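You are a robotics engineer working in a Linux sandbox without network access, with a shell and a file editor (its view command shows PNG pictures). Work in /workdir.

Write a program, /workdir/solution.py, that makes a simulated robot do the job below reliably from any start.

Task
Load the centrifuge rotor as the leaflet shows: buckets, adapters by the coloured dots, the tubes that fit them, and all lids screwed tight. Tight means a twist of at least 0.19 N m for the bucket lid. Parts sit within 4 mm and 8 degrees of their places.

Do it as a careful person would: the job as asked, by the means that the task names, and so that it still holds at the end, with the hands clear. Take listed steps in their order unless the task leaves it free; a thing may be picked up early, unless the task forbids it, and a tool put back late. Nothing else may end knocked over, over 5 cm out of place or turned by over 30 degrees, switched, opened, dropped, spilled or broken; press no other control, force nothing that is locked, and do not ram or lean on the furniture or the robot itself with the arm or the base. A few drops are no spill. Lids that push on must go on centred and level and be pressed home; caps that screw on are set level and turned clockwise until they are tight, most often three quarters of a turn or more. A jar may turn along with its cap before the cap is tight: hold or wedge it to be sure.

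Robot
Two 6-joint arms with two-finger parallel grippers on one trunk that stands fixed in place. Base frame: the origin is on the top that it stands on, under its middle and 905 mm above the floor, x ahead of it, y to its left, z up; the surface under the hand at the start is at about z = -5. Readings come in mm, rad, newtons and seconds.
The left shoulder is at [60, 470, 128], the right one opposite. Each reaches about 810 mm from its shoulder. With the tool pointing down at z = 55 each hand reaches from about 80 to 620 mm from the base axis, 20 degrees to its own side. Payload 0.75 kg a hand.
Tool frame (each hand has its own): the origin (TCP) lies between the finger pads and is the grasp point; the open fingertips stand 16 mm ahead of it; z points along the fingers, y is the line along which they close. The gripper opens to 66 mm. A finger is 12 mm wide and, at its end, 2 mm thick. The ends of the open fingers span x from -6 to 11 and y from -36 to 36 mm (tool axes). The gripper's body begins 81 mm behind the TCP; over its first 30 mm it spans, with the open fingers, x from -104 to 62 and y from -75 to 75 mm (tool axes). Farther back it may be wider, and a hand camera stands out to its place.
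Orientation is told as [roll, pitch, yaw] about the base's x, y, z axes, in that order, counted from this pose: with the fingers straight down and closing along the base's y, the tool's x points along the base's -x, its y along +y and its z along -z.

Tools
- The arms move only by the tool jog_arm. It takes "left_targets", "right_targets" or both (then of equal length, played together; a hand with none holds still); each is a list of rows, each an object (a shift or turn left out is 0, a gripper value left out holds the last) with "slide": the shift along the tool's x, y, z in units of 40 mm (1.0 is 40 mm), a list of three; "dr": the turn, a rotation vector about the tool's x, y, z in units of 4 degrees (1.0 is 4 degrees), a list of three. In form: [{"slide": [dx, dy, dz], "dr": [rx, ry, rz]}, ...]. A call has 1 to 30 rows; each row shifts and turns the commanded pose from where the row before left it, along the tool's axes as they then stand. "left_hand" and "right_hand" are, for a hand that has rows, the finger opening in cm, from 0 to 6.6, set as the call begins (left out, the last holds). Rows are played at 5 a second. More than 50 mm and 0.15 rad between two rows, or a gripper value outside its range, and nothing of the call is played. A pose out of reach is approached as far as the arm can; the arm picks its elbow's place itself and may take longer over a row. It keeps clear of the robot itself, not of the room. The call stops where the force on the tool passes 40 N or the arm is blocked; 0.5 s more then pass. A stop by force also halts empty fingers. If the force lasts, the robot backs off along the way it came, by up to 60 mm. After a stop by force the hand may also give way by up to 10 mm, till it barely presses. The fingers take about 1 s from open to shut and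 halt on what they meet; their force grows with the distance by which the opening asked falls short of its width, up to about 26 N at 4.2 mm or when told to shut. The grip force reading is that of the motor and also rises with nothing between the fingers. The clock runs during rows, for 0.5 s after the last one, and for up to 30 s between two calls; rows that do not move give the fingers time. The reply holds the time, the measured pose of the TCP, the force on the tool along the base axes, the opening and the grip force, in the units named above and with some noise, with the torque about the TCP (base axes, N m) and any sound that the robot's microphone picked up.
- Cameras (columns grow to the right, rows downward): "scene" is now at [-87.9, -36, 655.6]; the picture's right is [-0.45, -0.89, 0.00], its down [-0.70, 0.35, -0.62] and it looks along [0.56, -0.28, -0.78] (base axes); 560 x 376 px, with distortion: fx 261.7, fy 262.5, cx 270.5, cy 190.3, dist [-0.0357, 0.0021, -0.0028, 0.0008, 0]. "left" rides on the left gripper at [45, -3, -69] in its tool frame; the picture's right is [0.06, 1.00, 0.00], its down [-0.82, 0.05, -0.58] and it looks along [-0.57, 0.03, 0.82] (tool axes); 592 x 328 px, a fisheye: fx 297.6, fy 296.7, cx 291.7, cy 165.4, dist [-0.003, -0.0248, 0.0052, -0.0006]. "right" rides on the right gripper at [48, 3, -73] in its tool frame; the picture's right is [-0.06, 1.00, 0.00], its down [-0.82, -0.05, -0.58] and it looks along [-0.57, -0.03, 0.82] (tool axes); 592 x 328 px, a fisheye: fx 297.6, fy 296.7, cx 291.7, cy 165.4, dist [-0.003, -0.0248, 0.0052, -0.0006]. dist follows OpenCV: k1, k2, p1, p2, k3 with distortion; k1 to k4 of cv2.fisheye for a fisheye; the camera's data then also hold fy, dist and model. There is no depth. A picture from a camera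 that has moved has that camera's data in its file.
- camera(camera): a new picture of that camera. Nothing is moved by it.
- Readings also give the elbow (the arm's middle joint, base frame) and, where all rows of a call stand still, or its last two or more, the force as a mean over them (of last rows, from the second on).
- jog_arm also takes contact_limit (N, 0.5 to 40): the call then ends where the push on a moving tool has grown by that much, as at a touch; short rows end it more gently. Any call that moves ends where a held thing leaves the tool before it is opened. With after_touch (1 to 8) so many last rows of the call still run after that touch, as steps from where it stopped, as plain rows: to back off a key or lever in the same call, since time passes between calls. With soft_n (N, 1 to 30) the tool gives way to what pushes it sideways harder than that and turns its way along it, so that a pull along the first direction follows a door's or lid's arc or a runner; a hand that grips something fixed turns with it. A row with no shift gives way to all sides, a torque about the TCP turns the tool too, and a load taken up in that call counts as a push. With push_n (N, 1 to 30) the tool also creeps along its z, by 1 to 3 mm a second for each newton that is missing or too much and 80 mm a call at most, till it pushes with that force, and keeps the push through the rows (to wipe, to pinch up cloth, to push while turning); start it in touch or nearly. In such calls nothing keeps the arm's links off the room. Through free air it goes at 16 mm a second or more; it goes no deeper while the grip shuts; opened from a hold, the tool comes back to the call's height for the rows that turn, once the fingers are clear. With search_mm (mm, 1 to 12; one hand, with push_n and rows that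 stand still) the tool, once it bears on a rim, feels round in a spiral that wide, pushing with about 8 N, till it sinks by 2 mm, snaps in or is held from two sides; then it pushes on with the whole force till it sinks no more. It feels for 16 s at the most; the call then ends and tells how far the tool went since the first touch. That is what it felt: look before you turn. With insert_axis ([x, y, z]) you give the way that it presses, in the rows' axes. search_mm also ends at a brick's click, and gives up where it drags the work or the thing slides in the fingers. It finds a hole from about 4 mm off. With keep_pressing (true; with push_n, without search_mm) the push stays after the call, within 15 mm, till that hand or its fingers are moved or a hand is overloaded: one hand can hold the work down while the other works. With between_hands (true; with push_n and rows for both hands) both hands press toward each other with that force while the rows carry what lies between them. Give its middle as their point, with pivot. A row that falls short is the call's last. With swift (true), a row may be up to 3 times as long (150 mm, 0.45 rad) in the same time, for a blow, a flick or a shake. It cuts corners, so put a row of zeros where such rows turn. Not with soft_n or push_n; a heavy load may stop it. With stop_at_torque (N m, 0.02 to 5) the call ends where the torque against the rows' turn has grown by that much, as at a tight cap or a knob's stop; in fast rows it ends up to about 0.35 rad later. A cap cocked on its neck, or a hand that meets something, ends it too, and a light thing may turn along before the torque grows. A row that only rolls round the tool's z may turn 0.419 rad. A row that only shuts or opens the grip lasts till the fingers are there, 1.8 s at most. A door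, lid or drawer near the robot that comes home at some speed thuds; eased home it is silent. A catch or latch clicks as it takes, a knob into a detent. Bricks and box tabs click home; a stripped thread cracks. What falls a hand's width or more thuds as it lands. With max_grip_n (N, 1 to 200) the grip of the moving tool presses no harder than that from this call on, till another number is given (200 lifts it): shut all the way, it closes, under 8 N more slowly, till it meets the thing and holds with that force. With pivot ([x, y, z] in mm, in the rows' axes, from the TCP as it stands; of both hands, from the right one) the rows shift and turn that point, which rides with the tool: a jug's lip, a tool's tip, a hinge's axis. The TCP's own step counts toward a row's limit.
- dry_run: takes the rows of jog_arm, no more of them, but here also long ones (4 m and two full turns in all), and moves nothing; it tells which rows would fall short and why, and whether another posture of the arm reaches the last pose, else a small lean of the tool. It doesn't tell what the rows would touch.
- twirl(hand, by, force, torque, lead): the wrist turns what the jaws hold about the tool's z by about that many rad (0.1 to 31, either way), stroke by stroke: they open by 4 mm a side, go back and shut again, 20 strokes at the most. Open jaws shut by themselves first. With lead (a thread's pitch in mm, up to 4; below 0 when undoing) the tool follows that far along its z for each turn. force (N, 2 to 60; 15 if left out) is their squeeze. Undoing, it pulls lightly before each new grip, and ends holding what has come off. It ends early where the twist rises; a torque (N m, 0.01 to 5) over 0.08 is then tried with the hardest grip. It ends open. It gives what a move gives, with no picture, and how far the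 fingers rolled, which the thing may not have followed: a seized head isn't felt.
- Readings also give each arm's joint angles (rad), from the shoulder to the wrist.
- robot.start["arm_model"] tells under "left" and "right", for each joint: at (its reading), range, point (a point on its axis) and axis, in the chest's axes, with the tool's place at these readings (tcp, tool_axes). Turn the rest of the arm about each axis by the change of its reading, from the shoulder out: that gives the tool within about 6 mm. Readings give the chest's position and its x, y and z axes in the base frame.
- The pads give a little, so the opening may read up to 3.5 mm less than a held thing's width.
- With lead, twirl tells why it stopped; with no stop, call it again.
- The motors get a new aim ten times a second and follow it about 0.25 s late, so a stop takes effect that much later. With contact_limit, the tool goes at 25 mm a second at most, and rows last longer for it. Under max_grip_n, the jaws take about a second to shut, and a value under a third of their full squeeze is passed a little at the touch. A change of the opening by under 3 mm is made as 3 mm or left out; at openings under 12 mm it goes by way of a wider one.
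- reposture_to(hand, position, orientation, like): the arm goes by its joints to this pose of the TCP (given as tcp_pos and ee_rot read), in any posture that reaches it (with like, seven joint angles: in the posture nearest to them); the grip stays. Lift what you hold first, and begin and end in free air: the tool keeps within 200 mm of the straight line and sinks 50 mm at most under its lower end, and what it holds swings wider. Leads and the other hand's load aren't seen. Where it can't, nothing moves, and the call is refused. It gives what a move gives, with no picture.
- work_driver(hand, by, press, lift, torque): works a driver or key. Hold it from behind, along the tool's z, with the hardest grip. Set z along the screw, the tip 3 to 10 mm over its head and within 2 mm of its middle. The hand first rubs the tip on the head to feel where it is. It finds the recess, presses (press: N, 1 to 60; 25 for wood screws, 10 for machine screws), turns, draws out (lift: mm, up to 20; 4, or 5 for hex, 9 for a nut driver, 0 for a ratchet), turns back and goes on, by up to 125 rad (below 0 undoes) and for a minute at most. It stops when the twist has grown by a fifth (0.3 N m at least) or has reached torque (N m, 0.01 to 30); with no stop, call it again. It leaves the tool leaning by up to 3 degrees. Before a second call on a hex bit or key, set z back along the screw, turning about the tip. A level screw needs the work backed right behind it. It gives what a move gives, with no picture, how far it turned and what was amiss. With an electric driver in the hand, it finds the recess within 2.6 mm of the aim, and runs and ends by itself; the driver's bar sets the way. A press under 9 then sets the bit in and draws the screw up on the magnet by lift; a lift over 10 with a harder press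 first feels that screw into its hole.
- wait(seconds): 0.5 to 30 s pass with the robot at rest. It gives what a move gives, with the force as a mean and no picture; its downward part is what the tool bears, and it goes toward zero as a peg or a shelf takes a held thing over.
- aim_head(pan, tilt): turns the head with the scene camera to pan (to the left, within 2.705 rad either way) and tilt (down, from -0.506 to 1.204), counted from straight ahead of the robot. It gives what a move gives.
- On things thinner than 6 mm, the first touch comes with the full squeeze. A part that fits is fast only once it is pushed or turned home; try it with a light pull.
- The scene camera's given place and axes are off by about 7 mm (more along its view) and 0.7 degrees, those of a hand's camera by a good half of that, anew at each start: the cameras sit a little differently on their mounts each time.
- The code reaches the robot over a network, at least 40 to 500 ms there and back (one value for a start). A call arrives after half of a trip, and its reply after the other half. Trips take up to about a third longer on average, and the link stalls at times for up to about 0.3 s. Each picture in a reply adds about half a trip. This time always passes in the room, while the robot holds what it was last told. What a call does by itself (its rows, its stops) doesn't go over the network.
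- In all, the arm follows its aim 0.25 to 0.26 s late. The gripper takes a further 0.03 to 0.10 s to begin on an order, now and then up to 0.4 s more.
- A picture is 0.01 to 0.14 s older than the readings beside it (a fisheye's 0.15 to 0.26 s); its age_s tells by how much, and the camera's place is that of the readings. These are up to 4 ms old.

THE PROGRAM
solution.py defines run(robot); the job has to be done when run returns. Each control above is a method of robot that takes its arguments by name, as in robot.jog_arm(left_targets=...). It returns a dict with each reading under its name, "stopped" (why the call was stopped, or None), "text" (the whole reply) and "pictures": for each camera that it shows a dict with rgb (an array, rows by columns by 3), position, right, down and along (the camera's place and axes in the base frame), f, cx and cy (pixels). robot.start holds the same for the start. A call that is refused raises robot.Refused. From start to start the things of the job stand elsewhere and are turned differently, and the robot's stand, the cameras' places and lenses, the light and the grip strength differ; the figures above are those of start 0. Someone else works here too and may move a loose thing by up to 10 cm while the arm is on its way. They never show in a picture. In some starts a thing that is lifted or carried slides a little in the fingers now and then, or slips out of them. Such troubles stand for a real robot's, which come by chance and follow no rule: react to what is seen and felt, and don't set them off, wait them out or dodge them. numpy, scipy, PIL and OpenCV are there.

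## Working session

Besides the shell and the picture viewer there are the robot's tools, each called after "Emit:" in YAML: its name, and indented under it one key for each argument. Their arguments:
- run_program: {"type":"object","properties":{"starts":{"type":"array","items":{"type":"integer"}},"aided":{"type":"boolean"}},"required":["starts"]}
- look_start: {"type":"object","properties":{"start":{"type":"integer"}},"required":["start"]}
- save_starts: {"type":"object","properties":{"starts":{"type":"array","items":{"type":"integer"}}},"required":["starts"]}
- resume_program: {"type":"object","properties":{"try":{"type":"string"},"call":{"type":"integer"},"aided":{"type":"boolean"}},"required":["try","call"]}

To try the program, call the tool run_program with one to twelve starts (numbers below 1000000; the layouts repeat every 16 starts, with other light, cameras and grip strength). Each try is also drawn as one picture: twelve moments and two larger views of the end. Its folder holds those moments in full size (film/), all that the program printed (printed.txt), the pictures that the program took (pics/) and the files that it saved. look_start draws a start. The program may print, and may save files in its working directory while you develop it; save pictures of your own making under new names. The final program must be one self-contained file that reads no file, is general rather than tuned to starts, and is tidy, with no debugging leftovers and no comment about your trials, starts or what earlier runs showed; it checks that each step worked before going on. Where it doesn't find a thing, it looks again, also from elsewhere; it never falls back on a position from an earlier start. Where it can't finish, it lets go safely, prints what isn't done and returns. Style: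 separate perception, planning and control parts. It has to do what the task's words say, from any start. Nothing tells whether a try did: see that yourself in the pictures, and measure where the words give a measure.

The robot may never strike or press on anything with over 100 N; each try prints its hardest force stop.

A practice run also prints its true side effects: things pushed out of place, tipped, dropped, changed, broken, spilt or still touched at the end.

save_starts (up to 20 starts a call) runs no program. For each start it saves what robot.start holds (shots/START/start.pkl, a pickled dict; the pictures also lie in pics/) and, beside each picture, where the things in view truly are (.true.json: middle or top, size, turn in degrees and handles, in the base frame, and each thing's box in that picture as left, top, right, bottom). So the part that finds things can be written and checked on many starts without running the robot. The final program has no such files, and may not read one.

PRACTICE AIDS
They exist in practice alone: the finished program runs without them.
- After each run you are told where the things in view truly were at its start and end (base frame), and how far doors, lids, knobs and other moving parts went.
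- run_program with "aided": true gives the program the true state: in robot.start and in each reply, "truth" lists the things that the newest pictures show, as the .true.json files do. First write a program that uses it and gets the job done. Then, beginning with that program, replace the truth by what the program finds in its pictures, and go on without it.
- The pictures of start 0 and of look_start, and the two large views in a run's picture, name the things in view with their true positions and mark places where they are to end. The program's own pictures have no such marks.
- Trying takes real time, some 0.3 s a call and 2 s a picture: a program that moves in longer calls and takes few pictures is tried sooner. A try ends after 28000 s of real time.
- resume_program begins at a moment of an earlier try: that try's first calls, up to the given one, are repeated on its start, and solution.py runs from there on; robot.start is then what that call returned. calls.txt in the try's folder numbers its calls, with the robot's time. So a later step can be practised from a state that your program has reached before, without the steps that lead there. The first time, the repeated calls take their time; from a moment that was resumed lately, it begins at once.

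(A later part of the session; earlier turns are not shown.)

Emit:
run_program:
  starts: [67,68,71,76,85,86,88,90,101,102,104,117]
  aided: true

```text
start 67: the program ran to its end; ended at 1071 s after 524 calls; force stops 0; side effects: none; picture: runs/024_start67/film.png
truly, at the start (base frame, mm): rotor bucket middle [311.0, -169.0, 42.0], turned 7.0 degrees; tube adapter middle [294.0, -509.0, 48.0], turned -83.0 degrees; wide culture tube middle [282.0, -682.0, 64.0], turned -83.0 degrees; rotor bucket middle [298.0, -70.0, 42.0], turned 7.0 degrees; tube adapter middle [383.0, -498.0, 48.0], turned -83.0 degrees; slim culture tube middle [344.0, -674.0, 64.0], turned -83.0 degrees; rotor bucket middle [400.0, -158.0, 42.0], turned 7.0 degrees; tube adapter middle [393.0, -577.0, 48.0], turned -83.0 degrees; wide culture tube middle [467.0, -658.0, 64.0], turned -83.0 degrees; rotor bucket middle [388.0, -59.0, 42.0], turned 7.0 degrees; tube adapter middle [304.0, -588.0, 48.0], turned -83.0 degrees; slim culture tube middle [405.0, -666.0, 64.0], turned -83.0 degrees; bucket lid middle [222.0, -180.0, 34.0], turned -83.0 degrees; bucket lid middle [210.0, -86.0, 34.0], turned -83.0 degrees; bucket lid middle [242.0, 14.0, 34.0], turned -83.0 degrees; bucket lid middle [332.0, 25.0, 34.0], turned -83.0 degrees
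truly, at the end (base frame, mm): rotor bucket middle [292.0, -391.0, 54.0], turned 52.0 degrees; tube adapter middle [278.0, -297.0, 64.0], turned -32.0 degrees; wide culture tube middle [387.0, -380.0, 82.0], turned -16.0 degrees; rotor bucket middle [374.0, -283.0, 54.0], turned 51.0 degrees; tube adapter middle [375.0, -283.0, 64.0], turned -46.0 degrees; slim culture tube middle [292.0, -391.0, 82.0], turned -31.0 degrees; rotor bucket middle [278.0, -296.0, 54.0], turned -39.0 degrees; tube adapter middle [386.0, -380.0, 64.0], turned -46.0 degrees; wide culture tube middle [278.0, -296.0, 82.0], turned -16.0 degrees; rotor bucket middle [386.0, -380.0, 54.0], turned -39.0 degrees; tube adapter middle [292.0, -391.0, 64.0], turned -31.0 degrees; slim culture tube middle [375.0, -283.0, 82.0], turned -16.0 degrees; bucket lid middle [292.0, -391.0, 115.0], turned 156.0 degrees; bucket lid middle [386.0, -380.0, 115.0], turned 128.0 degrees; bucket lid middle [374.0, -283.0, 115.0], turned 142.0 degrees; bucket lid middle [278.0, -296.0, 115.0], turned 168.0 degrees
The rotor is loaded and all four lids are tight.
calls 524 wall 1460

start 68: the program ran to its end; ended at 1216 s after 509 calls; force stops 0; side effects: none; picture: runs/024_start68/film.png
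truly, at the start (base frame, mm): rotor bucket middle [314.0, -111.0, 40.0], turned 11.0 degrees; tube adapter middle [322.0, -451.0, 46.0], turned -79.0 degrees; wide culture tube middle [323.0, -624.0, 63.0], turned -79.0 degrees; rotor bucket middle [294.0, -13.0, 40.0], turned 11.0 degrees; tube adapter middle [410.0, -433.0, 46.0], turned -79.0 degrees; slim culture tube middle [384.0, -612.0, 63.0], turned -79.0 degrees; rotor bucket middle [402.0, -93.0, 40.0], turned 11.0 degrees; tube adapter middle [426.0, -512.0, 46.0], turned -79.0 degrees; wide culture tube middle [506.0, -587.0, 63.0], turned -79.0 degrees; rotor bucket middle [382.0, 5.0, 40.0], turned 11.0 degrees; tube adapter middle [338.0, -530.0, 46.0], turned -79.0 degrees; slim culture tube middle [445.0, -600.0, 63.0], turned -79.0 degrees; bucket lid middle [226.0, -129.0, 32.0], turned -79.0 degrees; bucket lid middle [207.0, -36.0, 32.0], turned -79.0 degrees; bucket lid middle [232.0, 66.0, 32.0], turned -79.0 degrees; bucket lid middle [320.0, 84.0, 32.0], turned -79.0 degrees
truly, at the end (base frame, mm): rotor bucket middle [312.0, -335.0, 52.0], turned 55.0 degrees; tube adapter middle [291.0, -240.0, 62.0], turned -37.0 degrees; wide culture tube middle [292.0, -240.0, 81.0], turned -7.0 degrees; rotor bucket middle [385.0, -220.0, 52.0], turned 55.0 degrees; tube adapter middle [312.0, -334.0, 62.0], turned -53.0 degrees; slim culture tube middle [311.0, -334.0, 81.0], turned -23.0 degrees; rotor bucket middle [405.0, -313.0, 52.0], turned -34.0 degrees; tube adapter middle [405.0, -313.0, 62.0], turned -51.0 degrees; wide culture tube middle [405.0, -313.0, 81.0], turned -20.0 degrees; rotor bucket middle [292.0, -239.0, 52.0], turned -35.0 degrees; tube adapter middle [385.0,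 -221.0, 62.0], turned -23.0 degrees; slim culture tube middle [385.0, -221.0, 81.0], turned -24.0 degrees; bucket lid middle [405.0, -313.0, 113.0], turned 162.0 degrees; bucket lid middle [385.0, -220.0, 113.0], turned 149.0 degrees; bucket lid middle [312.0, -335.0, 114.0], turned 152.0 degrees; bucket lid middle [292.0, -239.0, 113.0], turned 149.0 degrees
The rotor is loaded and all four lids are tight.
calls 509 wall 1575

start 71: the program ran to its end; ended at 1149 s after 595 calls; force stops 0; side effects: none; picture: runs/024_start71/film.png
truly, at the start (base frame, mm): rotor bucket middle [292.0, -83.0, 37.0], turned 4.0 degrees; tube adapter middle [257.0, -422.0, 43.0], turned -86.0 degrees; wide culture tube middle [236.0, -594.0, 59.0], turned -86.0 degrees; rotor bucket middle [284.0, 17.0, 37.0], turned 4.0 degrees; tube adapter middle [346.0, -415.0, 43.0], turned -86.0 degrees; slim culture tube middle [298.0, -589.0, 59.0], turned -86.0 degrees; rotor bucket middle [382.0, -77.0, 37.0], turned 4.0 degrees; tube adapter middle [352.0, -495.0, 43.0], turned -86.0 degrees; wide culture tube middle [422.0, -580.0, 59.0], turned -86.0 degrees; rotor bucket middle [374.0, 23.0, 37.0], turned 4.0 degrees; tube adapter middle [262.0, -501.0, 43.0], turned -86.0 degrees; slim culture tube middle [360.0, -585.0, 59.0], turned -86.0 degrees; bucket lid middle [202.0, -90.0, 29.0], turned -86.0 degrees; bucket lid middle [195.0, 5.0, 29.0], turned -86.0 degrees; bucket lid middle [233.0, 103.0, 29.0], turned -86.0 degrees; bucket lid middle [323.0, 110.0, 29.0], turned -86.0 degrees
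truly, at the end (base frame, mm): rotor bucket middle [262.0, -304.0, 49.0], turned 49.0 degrees; tube adapter middle [357.0, -296.0, 59.0], turned -69.0 degrees; wide culture tube middle [357.0, -295.0, 77.0], turned -22.0 degrees; rotor bucket middle [349.0, -200.0, 49.0], turned 48.0 degrees; tube adapter middle [262.0, -304.0, 59.0], turned -68.0 degrees; slim culture tube middle [349.0, -200.0, 77.0], turned -24.0 degrees; rotor bucket middle [357.0, -296.0, 49.0], turned -42.0 degrees; tube adapter middle [254.0, -207.0, 59.0], turned -37.0 degrees; wide culture tube middle [254.0, -207.0, 77.0], turned 5.0 degrees; rotor bucket middle [254.0, -207.0, 49.0], turned -42.0 degrees; tube adapter middle [348.0, -200.0, 59.0], turned -39.0 degrees; slim culture tube middle [261.0, -304.0, 77.0], turned -38.0 degrees; bucket lid middle [349.0, -200.0, 110.0], turned 164.0 degrees; bucket lid middle [357.0, -296.0, 110.0], turned 128.0 degrees; bucket lid middle [262.0, -304.0, 110.0], turned 131.0 degrees; bucket lid middle [254.0, -207.0, 110.0], turned 147.0 degrees
The rotor is loaded and all four lids are tight.
calls 595 wall 1583

start 76: the program ran to its end; ended at 1020 s after 521 calls; force stops 0; side effects: none; picture: runs/024_start76/film.png
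truly, at the start (base frame, mm): rotor bucket middle [302.0, -71.0, 43.0], turned 11.0 degrees; tube adapter middle [304.0, -412.0, 49.0], turned -79.0 degrees; wide culture tube middle [302.0, -585.0, 66.0], turned -79.0 degrees; rotor bucket middle [283.0, 27.0, 43.0], turned 11.0 degrees; tube adapter middle [392.0, -395.0, 49.0], turned -79.0 degrees; slim culture tube middle [363.0, -574.0, 66.0], turned -79.0 degrees; rotor bucket middle [390.0, -55.0, 43.0], turned 11.0 degrees; tube adapter middle [407.0, -474.0, 49.0], turned -79.0 degrees; wide culture tube middle [485.0, -551.0, 66.0], turned -79.0 degrees; rotor bucket middle [372.0, 43.0, 43.0], turned 11.0 degrees; tube adapter middle [318.0, -490.0, 49.0], turned -79.0 degrees; slim culture tube middle [424.0, -562.0, 66.0], turned -79.0 degrees; bucket lid middle [213.0, -88.0, 35.0], turned -79.0 degrees; bucket lid middle [196.0, 6.0, 35.0], turned -79.0 degrees; bucket lid middle [223.0, 107.0, 35.0], turned -79.0 degrees; bucket lid middle [311.0, 124.0, 35.0], turned -79.0 degrees
truly, at the end (base frame, mm): rotor bucket middle [370.0, -181.0, 55.0], turned 54.0 degrees; tube adapter middle [276.0, -199.0, 65.0], turned -40.0 degrees; wide culture tube middle [390.0, -277.0, 84.0], turned -26.0 degrees; rotor bucket middle [293.0, -294.0, 55.0], turned 54.0 degrees; tube adapter middle [292.0, -293.0, 65.0], turned -56.0 degrees; slim culture tube middle [370.0, -181.0, 84.0], turned -28.0 degrees; rotor bucket middle [389.0, -277.0, 55.0], turned -36.0 degrees; tube adapter middle [389.0, -277.0, 65.0], turned -55.0 degrees; wide culture tube middle [277.0, -198.0, 84.0], turned 20.0 degrees; rotor bucket middle [277.0, -199.0, 55.0], turned -35.0 degrees; tube adapter middle [370.0, -181.0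, 65.0], turned -40.0 degrees; slim culture tube middle [293.0, -293.0, 84.0], turned -26.0 degrees; bucket lid middle [293.0, -294.0, 116.0], turned 160.0 degrees; bucket lid middle [277.0, -199.0, 116.0], turned 163.0 degrees; bucket lid middle [370.0, -181.0, 116.0], turned 161.0 degrees; bucket lid middle [389.0, -277.0, 116.0], turned 134.0 degrees
The rotor is loaded and all four lids are tight.
calls 521 wall 1403

start 85: the program ran to its end; ended at 1470 s after 636 calls; force stops 0; side effects: none; picture: runs/024_start85/film.png
truly, at the start (base frame, mm): rotor bucket middle [317.0, 118.0, 42.0], turned 4.0 degrees; tube adapter middle [282.0, -221.0, 48.0], turned -86.0 degrees; wide culture tube middle [262.0, -393.0, 64.0], turned -86.0 degrees; rotor bucket middle [309.0, 217.0, 42.0], turned 4.0 degrees; tube adapter middle [372.0, -214.0, 48.0], turned -86.0 degrees; slim culture tube middle [324.0, -388.0, 64.0], turned -86.0 degrees; rotor bucket middle [407.0, 125.0, 42.0], turned 4.0 degrees; tube adapter middle [378.0, -294.0, 48.0], turned -86.0 degrees; wide culture tube middle [448.0, -379.0, 64.0], turned -86.0 degrees; rotor bucket middle [399.0, 224.0, 42.0], turned 4.0 degrees; tube adapter middle [288.0, -301.0, 48.0], turned -86.0 degrees; slim culture tube middle [386.0, -383.0, 64.0], turned -86.0 degrees; bucket lid middle [227.0, 111.0, 34.0], turned -86.0 degrees; bucket lid middle [220.0, 206.0, 34.0], turned -86.0 degrees; bucket lid middle [258.0, 304.0, 34.0], turned -86.0 degrees; bucket lid middle [348.0, 311.0, 34.0], turned -86.0 degrees
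truly, at the end (base frame, mm): rotor bucket middle [381.0, 5.0, 54.0], turned -90.0 degrees; tube adapter middle [382.0, -94.0, 64.0], turned -82.0 degrees; wide culture tube middle [383.0, -95.0, 82.0], turned -51.0 degrees; rotor bucket middle [286.0, -103.0, 54.0], turned -132.0 degrees; tube adapter middle [381.0, 4.0, 64.0], turned 139.0 degrees; slim culture tube middle [286.0, -103.0, 82.0], turned -39.0 degrees; rotor bucket middle [279.0, -6.0, 54.0], turned 138.0 degrees; tube adapter middle [279.0, -6.0, 64.0], turned -54.0 degrees; wide culture tube middle [279.0, -7.0, 82.0], turned -39.0 degrees; rotor bucket middle [382.0, -95.0, 54.0], turned -41.0 degrees; tube adapter middle [286.0, -103.0, 64.0], turned -54.0 degrees; slim culture tube middle [380.0, 4.0, 82.0], turned 169.0 degrees; bucket lid middle [381.0, 5.0, 115.0], turned -23.0 degrees; bucket lid middle [279.0, -6.0, 115.0], turned 147.0 degrees; bucket lid middle [382.0, -95.0, 115.0], turned -72.0 degrees; bucket lid middle [286.0, -103.0, 115.0], turned -89.0 degrees
The rotor is loaded and all four lids are tight.
calls 636 wall 1918

start 86: the program ran to its end; ended at 1200 s after 573 calls; force stops 0; side effects: none; picture: runs/024_start86/film.png
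truly, at the start (base frame, mm): rotor bucket middle [329.0, 213.0, 36.0], turned -8.0 degrees; tube adapter middle [224.0, -111.0, 42.0], turned -98.0 degrees; wide culture tube middle [169.0, -275.0, 59.0], turned -98.0 degrees; rotor bucket middle [342.0, 312.0, 36.0], turned -8.0 degrees; tube adapter middle [314.0, -123.0, 42.0], turned -98.0 degrees; slim culture tube middle [230.0, -283.0, 59.0], turned -98.0 degrees; rotor bucket middle [418.0, 201.0, 36.0], turned -8.0 degrees; tube adapter middle [303.0, -202.0, 42.0], turned -98.0 degrees; wide culture tube middle [353.0, -300.0, 59.0], turned -98.0 degrees; rotor bucket middle [431.0, 300.0, 36.0], turned -8.0 degrees; tube adapter middle [214.0, -190.0, 42.0], turned -98.0 degrees; slim culture tube middle [292.0, -292.0, 59.0], turned -98.0 degrees; bucket lid middle [240.0, 225.0, 28.0], turned -98.0 degrees; bucket lid middle [252.0, 319.0, 28.0], turned -98.0 degrees; bucket lid middle [310.0, 407.0, 28.0], turned -98.0 degrees; bucket lid middle [399.0, 395.0, 28.0], turned -98.0 degrees
truly, at the end (base frame, mm): rotor bucket middle [349.0, -9.0, 48.0], turned -54.0 degrees; tube adapter middle [266.0, 99.0, 58.0], turned -77.0 degrees; wide culture tube middle [266.0, 99.0, 77.0], turned -94.0 degrees; rotor bucket middle [253.0, 2.0, 48.0], turned 36.0 degrees; tube adapter middle [360.0, 86.0, 58.0], turned -93.0 degrees; slim culture tube middle [253.0, 2.0, 77.0], turned -78.0 degrees; rotor bucket middle [265.0, 98.0, 48.0], turned -54.0 degrees; tube adapter middle [348.0, -9.0, 58.0], turned -93.0 degrees; wide culture tube middle [349.0, -9.0, 77.0], turned -77.0 degrees; rotor bucket middle [360.0, 85.0, 48.0], turned 36.0 degrees; tube adapter middle [252.0, 2.0, 58.0], turned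 -93.0 degrees; slim culture tube middle [360.0, 86.0, 77.0], turned -75.0 degrees; bucket lid middle [360.0, 85.0, 109.0], turned 159.0 degrees; bucket lid middle [265.0, 98.0, 109.0], turned 142.0 degrees; bucket lid middle [349.0, -9.0, 109.0], turned 51.0 degrees; bucket lid middle [253.0, 2.0, 109.0], turned 128.0 degrees
The rotor is loaded and all four lids are tight.
calls 573 wall 1611

start 88: the program ran to its end; ended at 1300 s after 585 calls; force stops 0; side effects: none; picture: runs/024_start88/film.png
truly, at the start (base frame, mm): rotor bucket middle [312.0, 104.0, 38.0], turned 2.0 degrees; tube adapter middle [267.0, -234.0, 44.0], turned -88.0 degrees; wide culture tube middle [241.0, -405.0, 60.0], turned -88.0 degrees; rotor bucket middle [308.0, 203.0, 38.0], turned 2.0 degrees; tube adapter middle [357.0, -230.0, 44.0], turned -88.0 degrees; slim culture tube middle [303.0, -402.0, 60.0], turned -88.0 degrees; rotor bucket middle [402.0, 107.0, 38.0], turned 2.0 degrees; tube adapter middle [360.0, -310.0, 44.0], turned -88.0 degrees; wide culture tube middle [427.0, -397.0, 60.0], turned -88.0 degrees; rotor bucket middle [398.0, 207.0, 38.0], turned 2.0 degrees; tube adapter middle [270.0, -314.0, 44.0], turned -88.0 degrees; slim culture tube middle [365.0, -400.0, 60.0], turned -88.0 degrees; bucket lid middle [222.0, 100.0, 30.0], turned -88.0 degrees; bucket lid middle [218.0, 195.0, 30.0], turned -88.0 degrees; bucket lid middle [259.0, 291.0, 30.0], turned -88.0 degrees; bucket lid middle [349.0, 295.0, 30.0], turned -88.0 degrees
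truly, at the end (base frame, mm): rotor bucket middle [371.0, -111.0, 50.0], turned -44.0 degrees; tube adapter middle [270.0, -20.0, 60.0], turned -72.0 degrees; wide culture tube middle [371.0, -112.0, 78.0], turned -57.0 degrees; rotor bucket middle [270.0, -21.0, 50.0], turned -44.0 degrees; tube adapter middle [273.0, -116.0, 60.0], turned -73.0 degrees; slim culture tube middle [366.0, -16.0, 78.0], turned -43.0 degrees; rotor bucket middle [366.0, -16.0, 50.0], turned 46.0 degrees; tube adapter middle [371.0, -112.0, 60.0], turned -73.0 degrees; wide culture tube middle [269.0, -21.0, 78.0], turned -41.0 degrees; rotor bucket middle [273.0, -115.0, 50.0], turned 46.0 degrees; tube adapter middle [366.0, -15.0, 60.0], turned -56.0 degrees; slim culture tube middle [274.0, -115.0, 78.0], turned -43.0 degrees; bucket lid middle [366.0, -16.0, 111.0], turned 129.0 degrees; bucket lid middle [371.0, -111.0, 111.0], turned 112.0 degrees; bucket lid middle [270.0, -21.0, 111.0], turned 116.0 degrees; bucket lid middle [273.0, -115.0, 111.0], turned 83.0 degrees
The rotor is loaded and all four lids are tight.
calls 585 wall 1681

start 90: the program ran to its end; ended at 1209 s after 597 calls; force stops 0; side effects: none; picture: runs/024_start90/film.png
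truly, at the start (base frame, mm): rotor bucket middle [295.0, 200.0, 39.0], turned -9.0 degrees; tube adapter middle [183.0, -122.0, 45.0], turned -99.0 degrees; wide culture tube middle [124.0, -284.0, 61.0], turned -99.0 degrees; rotor bucket middle [311.0, 298.0, 39.0], turned -9.0 degrees; tube adapter middle [272.0, -136.0, 45.0], turned -99.0 degrees; slim culture tube middle [185.0, -294.0, 61.0], turned -99.0 degrees; rotor bucket middle [384.0, 185.0, 39.0], turned -9.0 degrees; tube adapter middle [260.0, -215.0, 45.0], turned -99.0 degrees; wide culture tube middle [308.0, -314.0, 61.0], turned -99.0 degrees; rotor bucket middle [400.0, 284.0, 39.0], turned -9.0 degrees; tube adapter middle [171.0, -201.0, 45.0], turned -99.0 degrees; slim culture tube middle [246.0, -304.0, 61.0], turned -99.0 degrees; bucket lid middle [207.0, 214.0, 31.0], turned -99.0 degrees; bucket lid middle [221.0, 308.0, 31.0], turned -99.0 degrees; bucket lid middle [281.0, 394.0, 31.0], turned -99.0 degrees; bucket lid middle [370.0, 380.0, 31.0], turned -99.0 degrees
truly, at the end (base frame, mm): rotor bucket middle [308.0, -24.0, 51.0], turned -55.0 degrees; tube adapter middle [228.0, 87.0, 61.0], turned -95.0 degrees; wide culture tube middle [309.0, -25.0, 79.0], turned -78.0 degrees; rotor bucket middle [214.0, -8.0, 51.0], turned 35.0 degrees; tube adapter middle [324.0, 71.0, 61.0], turned -142.0 degrees; slim culture tube middle [213.0, -9.0, 79.0], turned -98.0 degrees; rotor bucket middle [228.0, 86.0, 51.0], turned -55.0 degrees; tube adapter middle [308.0, -24.0, 61.0], turned -77.0 degrees; wide culture tube middle [228.0, 86.0, 79.0], turned -51.0 degrees; rotor bucket middle [324.0, 71.0, 51.0], turned 35.0 degrees; tube adapter middle [214.0, -8.0, 61.0],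 turned -97.0 degrees; slim culture tube middle [323.0, 71.0, 79.0], turned -85.0 degrees; bucket lid middle [228.0, 86.0, 112.0], turned 150.0 degrees; bucket lid middle [324.0, 71.0, 112.0], turned 166.0 degrees; bucket lid middle [214.0, -8.0, 112.0], turned 106.0 degrees; bucket lid middle [308.0, -24.0, 112.0], turned 65.0 degrees
154 DROP bucket from [379.1 179.8  62.2] hand x [-0.3  1. ]
154 the left arm stopped: stopped in row 7 (left hand): the held
The rotor is loaded and all four lids are tight.
calls 597 wall 1662

start 101: the program ran to its end; ended at 1105 s after 534 calls; force stops 0; side effects: none; picture: runs/024_start101/film.png
truly, at the start (base frame, mm): rotor bucket middle [332.0, -82.0, 43.0], turned 4.0 degrees; tube adapter middle [297.0, -420.0, 49.0], turned -86.0 degrees; wide culture tube middle [277.0, -592.0, 65.0], turned -86.0 degrees; rotor bucket middle [324.0, 18.0, 43.0], turned 4.0 degrees; tube adapter middle [387.0, -413.0, 49.0], turned -86.0 degrees; slim culture tube middle [339.0, -588.0, 65.0], turned -86.0 degrees; rotor bucket middle [422.0, -75.0, 43.0], turned 4.0 degrees; tube adapter middle [393.0, -493.0, 49.0], turned -86.0 degrees; wide culture tube middle [463.0, -578.0, 65.0], turned -86.0 degrees; rotor bucket middle [414.0, 25.0, 43.0], turned 4.0 degrees; tube adapter middle [303.0, -500.0, 49.0], turned -86.0 degrees; slim culture tube middle [401.0, -583.0, 65.0], turned -86.0 degrees; bucket lid middle [242.0, -88.0, 35.0], turned -86.0 degrees; bucket lid middle [235.0, 6.0, 35.0], turned -86.0 degrees; bucket lid middle [273.0, 104.0, 35.0], turned -86.0 degrees; bucket lid middle [363.0, 111.0, 35.0], turned -86.0 degrees
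truly, at the end (base frame, mm): rotor bucket middle [301.0, -302.0, 55.0], turned 48.0 degrees; tube adapter middle [398.0, -294.0, 65.0], turned -79.0 degrees; wide culture tube middle [399.0, -293.0, 83.0], turned -51.0 degrees; rotor bucket middle [294.0, -206.0, 55.0], turned -42.0 degrees; tube adapter middle [389.0, -198.0, 65.0], turned -70.0 degrees; slim culture tube middle [301.0, -302.0, 83.0], turned -37.0 degrees; rotor bucket middle [389.0, -198.0, 55.0], turned 48.0 degrees; tube adapter middle [294.0, -206.0, 65.0], turned -38.0 degrees; wide culture tube middle [293.0, -207.0, 83.0], turned -6.0 degrees; rotor bucket middle [398.0, -294.0, 55.0], turned -42.0 degrees; tube adapter middle [301.0, -302.0, 65.0], turned -51.0 degrees; slim culture tube middle [389.0, -197.0, 83.0], turned -39.0 degrees; bucket lid middle [294.0, -206.0, 116.0], turned 176.0 degrees; bucket lid middle [301.0, -302.0, 116.0], turned 166.0 degrees; bucket lid middle [398.0, -294.0, 116.0], turned 120.0 degrees; bucket lid middle [389.0, -198.0, 116.0], turned 119.0 degrees
The rotor is loaded and all four lids are tight.
calls 534 wall 1460

start 102: the program ran to its end; ended at 1305 s after 581 calls; force stops 0; side effects: none; picture: runs/024_start102/film.png
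truly, at the start (base frame, mm): rotor bucket middle [329.0, 213.0, 42.0], turned -8.0 degrees; tube adapter middle [224.0, -111.0, 48.0], turned -98.0 degrees; wide culture tube middle [169.0, -275.0, 64.0], turned -98.0 degrees; rotor bucket middle [342.0, 312.0, 42.0], turned -8.0 degrees; tube adapter middle [314.0, -123.0, 48.0], turned -98.0 degrees; slim culture tube middle [230.0, -283.0, 64.0], turned -98.0 degrees; rotor bucket middle [418.0, 201.0, 42.0], turned -8.0 degrees; tube adapter middle [303.0, -202.0, 48.0], turned -98.0 degrees; wide culture tube middle [353.0, -300.0, 64.0], turned -98.0 degrees; rotor bucket middle [431.0, 300.0, 42.0], turned -8.0 degrees; tube adapter middle [214.0, -190.0, 48.0], turned -98.0 degrees; slim culture tube middle [292.0, -292.0, 64.0], turned -98.0 degrees; bucket lid middle [240.0, 225.0, 34.0], turned -98.0 degrees; bucket lid middle [252.0, 319.0, 34.0], turned -98.0 degrees; bucket lid middle [310.0, 407.0, 34.0], turned -98.0 degrees; bucket lid middle [399.0, 395.0, 34.0], turned -98.0 degrees
truly, at the end (base frame, mm): rotor bucket middle [252.0, 4.0, 54.0], turned 36.0 degrees; tube adapter middle [264.0, 98.0, 64.0], turned -78.0 degrees; wide culture tube middle [346.0, -9.0, 82.0], turned -108.0 degrees; rotor bucket middle [360.0, 85.0, 54.0], turned 36.0 degrees; tube adapter middle [251.0, 4.0, 64.0], turned -94.0 degrees; slim culture tube middle [252.0, 4.0, 82.0], turned -82.0 degrees; rotor bucket middle [264.0, 98.0, 54.0], turned -54.0 degrees; tube adapter middle [347.0, -10.0, 64.0], turned -91.0 degrees; wide culture tube middle [264.0, 98.0, 82.0], turned -62.0 degrees; rotor bucket middle [347.0, -10.0, 54.0], turned -54.0 degrees; tube adapter middle [360.0, 85.0, 64.0], turned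 13.0 degrees; slim culture tube middle [360.0, 85.0, 82.0], turned -62.0 degrees; bucket lid middle [360.0, 85.0, 115.0], turned 171.0 degrees; bucket lid middle [252.0, 4.0, 115.0], turned 148.0 degrees; bucket lid middle [347.0, -10.0, 115.0], turned -5.0 degrees; bucket lid middle [264.0, 98.0, 115.0], turned 123.0 degrees
The rotor is loaded and all four lids are tight.
calls 581 wall 1729

start 104: the program ran to its end; ended at 1604 s after 661 calls; force stops 0; side effects: none; picture: runs/024_start104/film.png
truly, at the start (base frame, mm): rotor bucket middle [312.0, 104.0, 43.0], turned 2.0 degrees; tube adapter middle [267.0, -234.0, 49.0], turned -88.0 degrees; wide culture tube middle [241.0, -405.0, 65.0], turned -88.0 degrees; rotor bucket middle [308.0, 204.0, 43.0], turned 2.0 degrees; tube adapter middle [357.0, -230.0, 49.0], turned -88.0 degrees; slim culture tube middle [303.0, -402.0, 65.0], turned -88.0 degrees; rotor bucket middle [402.0, 108.0, 43.0], turned 2.0 degrees; tube adapter middle [360.0, -310.0, 49.0], turned -88.0 degrees; wide culture tube middle [427.0, -397.0, 65.0], turned -88.0 degrees; rotor bucket middle [398.0, 207.0, 43.0], turned 2.0 degrees; tube adapter middle [270.0, -314.0, 49.0], turned -88.0 degrees; slim culture tube middle [365.0, -400.0, 65.0], turned -88.0 degrees; bucket lid middle [222.0, 100.0, 35.0], turned -88.0 degrees; bucket lid middle [218.0, 195.0, 35.0], turned -88.0 degrees; bucket lid middle [259.0, 292.0, 35.0], turned -88.0 degrees; bucket lid middle [349.0, 295.0, 35.0], turned -88.0 degrees
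truly, at the end (base frame, mm): rotor bucket middle [273.0, -115.0, 55.0], turned 47.0 degrees; tube adapter middle [271.0, -20.0, 65.0], turned -71.0 degrees; wide culture tube middle [372.0, -112.0, 83.0], turned -55.0 degrees; rotor bucket middle [371.0, -111.0, 55.0], turned -44.0 degrees; tube adapter middle [274.0, -115.0, 65.0], turned -72.0 degrees; slim culture tube middle [366.0, -16.0, 83.0], turned -43.0 degrees; rotor bucket middle [271.0, -20.0, 55.0], turned -44.0 degrees; tube adapter middle [372.0, -111.0, 65.0], turned -70.0 degrees; wide culture tube middle [271.0, -19.0, 83.0], turned -40.0 degrees; rotor bucket middle [367.0, -16.0, 55.0], turned -134.0 degrees; tube adapter middle [366.0, -16.0, 65.0], turned -57.0 degrees; slim culture tube middle [274.0, -115.0, 83.0], turned -42.0 degrees; bucket lid middle [367.0, -16.0, 116.0], turned 131.0 degrees; bucket lid middle [371.0, -111.0, 116.0], turned 118.0 degrees; bucket lid middle [271.0, -20.0, 116.0], turned 103.0 degrees; bucket lid middle [273.0, -115.0, 116.0], turned 84.0 degrees
The rotor is loaded and all four lids are tight.
calls 661 wall 2023

start 117: the program ran to its end; ended at 1372 s after 668 calls; force stops 0; side effects: none; picture: runs/024_start117/film.png
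truly, at the start (base frame, mm): rotor bucket middle [317.0, 118.0, 39.0], turned 4.0 degrees; tube adapter middle [282.0, -221.0, 45.0], turned -86.0 degrees; wide culture tube middle [262.0, -393.0, 61.0], turned -86.0 degrees; rotor bucket middle [309.0, 217.0, 39.0], turned 4.0 degrees; tube adapter middle [372.0, -214.0, 45.0], turned -86.0 degrees; slim culture tube middle [324.0, -388.0, 61.0], turned -86.0 degrees; rotor bucket middle [407.0, 125.0, 39.0], turned 4.0 degrees; tube adapter middle [378.0, -294.0, 45.0], turned -86.0 degrees; wide culture tube middle [448.0, -379.0, 61.0], turned -86.0 degrees; rotor bucket middle [399.0, 224.0, 39.0], turned 4.0 degrees; tube adapter middle [288.0, -301.0, 45.0], turned -86.0 degrees; slim culture tube middle [386.0, -383.0, 61.0], turned -86.0 degrees; bucket lid middle [227.0, 111.0, 31.0], turned -86.0 degrees; bucket lid middle [220.0, 206.0, 31.0], turned -86.0 degrees; bucket lid middle [258.0, 304.0, 31.0], turned -86.0 degrees; bucket lid middle [348.0, 311.0, 31.0], turned -86.0 degrees
truly, at the end (base frame, mm): rotor bucket middle [278.0, -8.0, 51.0], turned -41.0 degrees; tube adapter middle [381.0, -97.0, 61.0], turned -83.0 degrees; wide culture tube middle [381.0, -97.0, 79.0], turned -52.0 degrees; rotor bucket middle [381.0, -97.0, 51.0], turned -42.0 degrees; tube adapter middle [375.0, 0.0, 61.0], turned -83.0 degrees; slim culture tube middle [376.0, 0.0, 79.0], turned -55.0 degrees; rotor bucket middle [286.0, -102.0, 51.0], turned -131.0 degrees; tube adapter middle [279.0, -8.0, 61.0], turned -53.0 degrees; wide culture tube middle [279.0, -7.0, 79.0], turned -38.0 degrees; rotor bucket middle [375.0, 0.0, 51.0], turned -132.0 degrees; tube adapter middle [285.0, -102.0, 61.0],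 turned -46.0 degrees; slim culture tube middle [285.0, -103.0, 79.0], turned -45.0 degrees; bucket lid middle [375.0, 0.0, 112.0], turned 113.0 degrees; bucket lid middle [286.0, -102.0, 112.0], turned -62.0 degrees; bucket lid middle [381.0, -97.0, 112.0], turned -76.0 degrees; bucket lid middle [278.0, -8.0, 112.0], turned 121.0 degrees
The rotor is loaded and all four lids are tight.
calls 668 wall 1821
```

```bash
cd /workdir && ls runs | tail -15 && ls runs/024_start85 && grep -n "screw\|turned\|tight" runs/024_start85/trace.txt | head -60
```

```text
023_start77
023_start78
023_start79
024_start101
024_start102
024_start104
024_start117
024_start67
024_start68
024_start71
024_start76
024_start85
024_start86
024_start88
024_start90
calls.txt
film
film.png
log.pkl
obs
pics
printed.txt
solution.py
state
trace.txt
589: 415      > screw
592: 417        turned 125 False
603: 421    > tighten
615: 427      > screw
618: 429        turned 301 False
629: 433    > tighten
640: 439      > screw
644: 442        turned 623 False
656: 446    > tighten
667: 452      > screw
672: 455        turned 699 True
732: 495      > screw
735: 497        turned 223 False
746: 501    > tighten
757: 507      > screw
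765: 513        turned 541 True
810: 544      > screw
814: 547        turned 248 False
826: 551    > tighten
837: 557      > screw
845: 563        turned 534 True
906: 607      > screw
910: 610        turned 258 False
921: 614    > tighten
932: 620      > screw
945: 631        turned 536 True
```

```bash
cd /workdir && cat src/e_control.py
```

```text
# ======================================================================================
# Control
# ======================================================================================


class Setback(Exception):
    """A step did not work out; it may be tried again."""


class Unfinished(Exception):
    """The job cannot be carried on."""


def given_pose(picture):
    """The camera's pose as the robot gives it."""
    u, _, v = np.linalg.svd(np.array([picture["right"], picture["down"], picture["along"]]).T)
    return make_pose(u @ v, picture["position"])


class Link:
    """Calls the robot and keeps its newest readings."""

    def __init__(self, robot):
        self.robot = robot
        self.readings = dict(robot.start)

    def call(self, name, **arguments):
        try:
            reply = getattr(self.robot, name)(**arguments)
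        except self.robot.Refused as refusal:
            raise Setback(f"{name} was refused: {refusal}") from refusal
        self.readings.update(reply)
        return reply

    def picture(self, camera):
        return self.call("camera", camera=camera)["pictures"][camera]


def joint_give(joints):
    """How far the joints sag from their command, and how far friction holds them back from it."""
    load = (norm(apply(forward(joints), -UP * HAND_LENGTH / 2)[:2]) - 120) / 300
    return (np.array([0, 20 * load, 7, 0, 0, 0]) * 1e-3,
            np.array([2.8, 9 + 10 * load, 7.5, 3.2, 4.3, 3.4]) * 1e-3)


def command_for(joints, drag):
    """The command that holds the joints here; drag tells which way it pulls each, from -1 to 1."""
    sag, band = joint_give(joints)
    return joints - sag + drag * band


def rows_between(start, end):
    """Rows that take the commanded joint angles from the start to the end."""
    step = offset(inverse(forward(start)) @ forward(end), np.eye(4))
    if norm(step[:3]) > 45 or norm(step[3:]) > 0.145:
        return rows_between(start, (start + end) / 2) + rows_between((start + end) / 2, end)
    return [{"slide": (step[:3] / 40).tolist(), "dr": (np.degrees(step[3:]) / 4).tolist()}]


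class Arm:
    """Moves one arm through true tool poses, leading each joint by its sag and friction."""
    LEAST_STEP = np.array([1.0, 2.0, 1.2, 1.5, 1.2, 2.5]) * 1e-3

    def __init__(self, link, side):
        self.link, self.side = link, side
        mount = inverse(self._read_tool()) @ given_pose(link.picture(side))
        self.rig = HandRig(SHOULDERS[side], mount)
        self.drag = np.zeros(6)
        self.load = None
        self.calibrated = False

    def reading(self, name):
        return np.array(self.link.readings[f"{self.side}_{name}"], float)

    def _read_tool(self):
        rotation = Rotation.from_euler("xyz", self.reading("ee_rot")).as_matrix() @ DOWN
        return make_pose(rotation, self.reading("tcp_pos"))

    @property
    def joints(self):
        return backward(shift(*-self.rig.shoulder) @ self._read_tool())

    @property
    def tool(self):
        return self.rig.tool(self.joints)

    @property
    def opening(self):
        return float(self.reading("grip_width"))

    @property
    def twist(self):
        """The torque against a clockwise turn of the tool."""
        return -self.reading("wrist_torque") @ self._read_tool()[:3, 2]

    @property
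    def pressing(self):
        """Whether the tool bears on something below it, by more than friction can feign."""
        return self.reading("wrist_force")[2] > 11

    @property
    def pinch(self):
        """The frame in the middle of the grip on the load, with the tool's axes."""
        height = apply(inverse(self.load.pose) @ self.tool, (2, 0, 5))[2]
        return make_pose(self.tool[:3, :3], apply(self.load.pose, UP * min(height, self.load.shape.height - 5)))

    def view(self):
        return View(self.link.picture(self.side), self.rig, self.joints, self.opening)

    def _jog(self, rows, **options):
        """Play the rows; tells why the robot stopped early, if it did."""
        for first in range(0, len(rows), 30):
            before = self.tool
            reply = self.link.call("jog_arm", **{f"{self.side}_targets": rows[first:first + 30]}, **options)
            if self.load:
                self.load.pose = self.tool @ inverse(before) @ self.load.pose
            if reply["stopped"]:
                return reply["stopped"]
        return None

    def _command(self, commands, **options):
        """Take the commanded joint angles through these; tells why the robot stopped early, if it did."""
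        rows = [row for pair in zip(commands, commands[1:]) for row in rows_between(*pair)]
        stopped = self._jog(rows + [{}, {}], **options)
        sag, band = joint_give(self.joints)
        self.drag = ((self.joints if stopped else commands[-1]) - self.joints + sag) / band
        return stopped

    def creep(self, start, end):
        """Add the small step between two poses to the command, without jolting the joints by a new lead."""
        command = command_for(self.joints, self.drag)
        self._command([command, command + self.rig.joints(end) - self.rig.joints(start)])

    def attempt(self, poses, touching=False, **options):
        """Follow the poses; tells why the robot stopped early, if it did."""
        start = aim = self.joints
        path = np.array([self.rig.joints(pose) for pose in poses])
        commands, drag = [command_for(start, self.drag)], np.clip(self.drag, -0.5, 0.5)
        for index, joints in enumerate(path):
            ahead = path[index:] - aim
            far = np.abs(ahead) > self.LEAST_STEP
            drag = np.where(far.any(0), np.sign(ahead[far.argmax(0), range(6)]), drag)
            aim = np.where((np.abs(drag) == 1) & ((joints - aim) * drag > 0), joints, aim)
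            commands.append(command_for(aim, drag))
        stopped = self._command(commands, **options)
        if not (touching or stopped):
            moved = np.abs(self.joints - start) > 2 * self.LEAST_STEP
            self.drag = np.clip(np.where(moved, (self.drag + drag) / 2, self.drag), -1.1, 1.1)
        return stopped

    def follow(self, poses, **options):
        stopped = self.attempt(poses, **options)
        if stopped:
            raise Setback(f"the {self.side} arm stopped: {stopped}")

    def straight(self, goal, step=5.0, **options):
        """Go straight to the goal; gives the step by which the tool misses it."""
        if not self.rig.reaches(goal, -0.1):
            raise Setback(f"the {self.side} arm does not reach that far")
        self.follow(between(self.rig, self.tool, goal, step), **options)
        return offset(self.tool, goal)

    def settle(self, goal, sideways, upward):
        """Go to the goal and correct the rest till it is about within these bounds; tells whether it is."""
        for slack in (1, 1.2, 1.5, 1.8, 2):
            miss = self.straight(goal)
            if norm(miss[:2]) < slack * sideways and abs(miss[2]) < slack * upward:
                return True
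            if self.pressing and miss[2] > 4:
                break
        return False

    def descend(self, goal):
        """Go down toward the goal, and push on once if it is only friction that holds the tool up."""
        if self.straight(goal, touching=True)[2] > 3.5 and not self.pressing:
            self.drag = np.clip(self.drag, -1.1, 1.1)
            self.straight(goal, touching=True)

    def grip(self, opening):
        self._jog([{}], **{f"{self.side}_hand": opening / 10})

    def has_hold_of(self, part):
        """Whether the fingers stand as far apart as the part is wide."""
        return any(-4.5 < self.opening - 2 * radius < 4 for _, _, radius in part.shape.barrels[:2])

    def hold(self, part):
        """Shut the fingers on the part, which centres it between them."""
        self.grip(0)
        if not self.has_hold_of(part):
            self.grip(opening_round(part.kind, part.pose))
            part.lose()
            raise Setback(f"the fingers missed the {part.kind}")
        aside = apply(inverse(self.tool), part.top)[1]
        part.pose = shift(*-aside * self.tool[:3, 1]) @ part.pose
        self.load, part.held = part, True

    def release(self, opening):
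        if self.load:
            self.load.held, self.load = False, None
        self.grip(opening)

    def back_off(self, distance):
        self.straight(eased(self.rig, self.tool @ shift(z=-distance)), 8)
```

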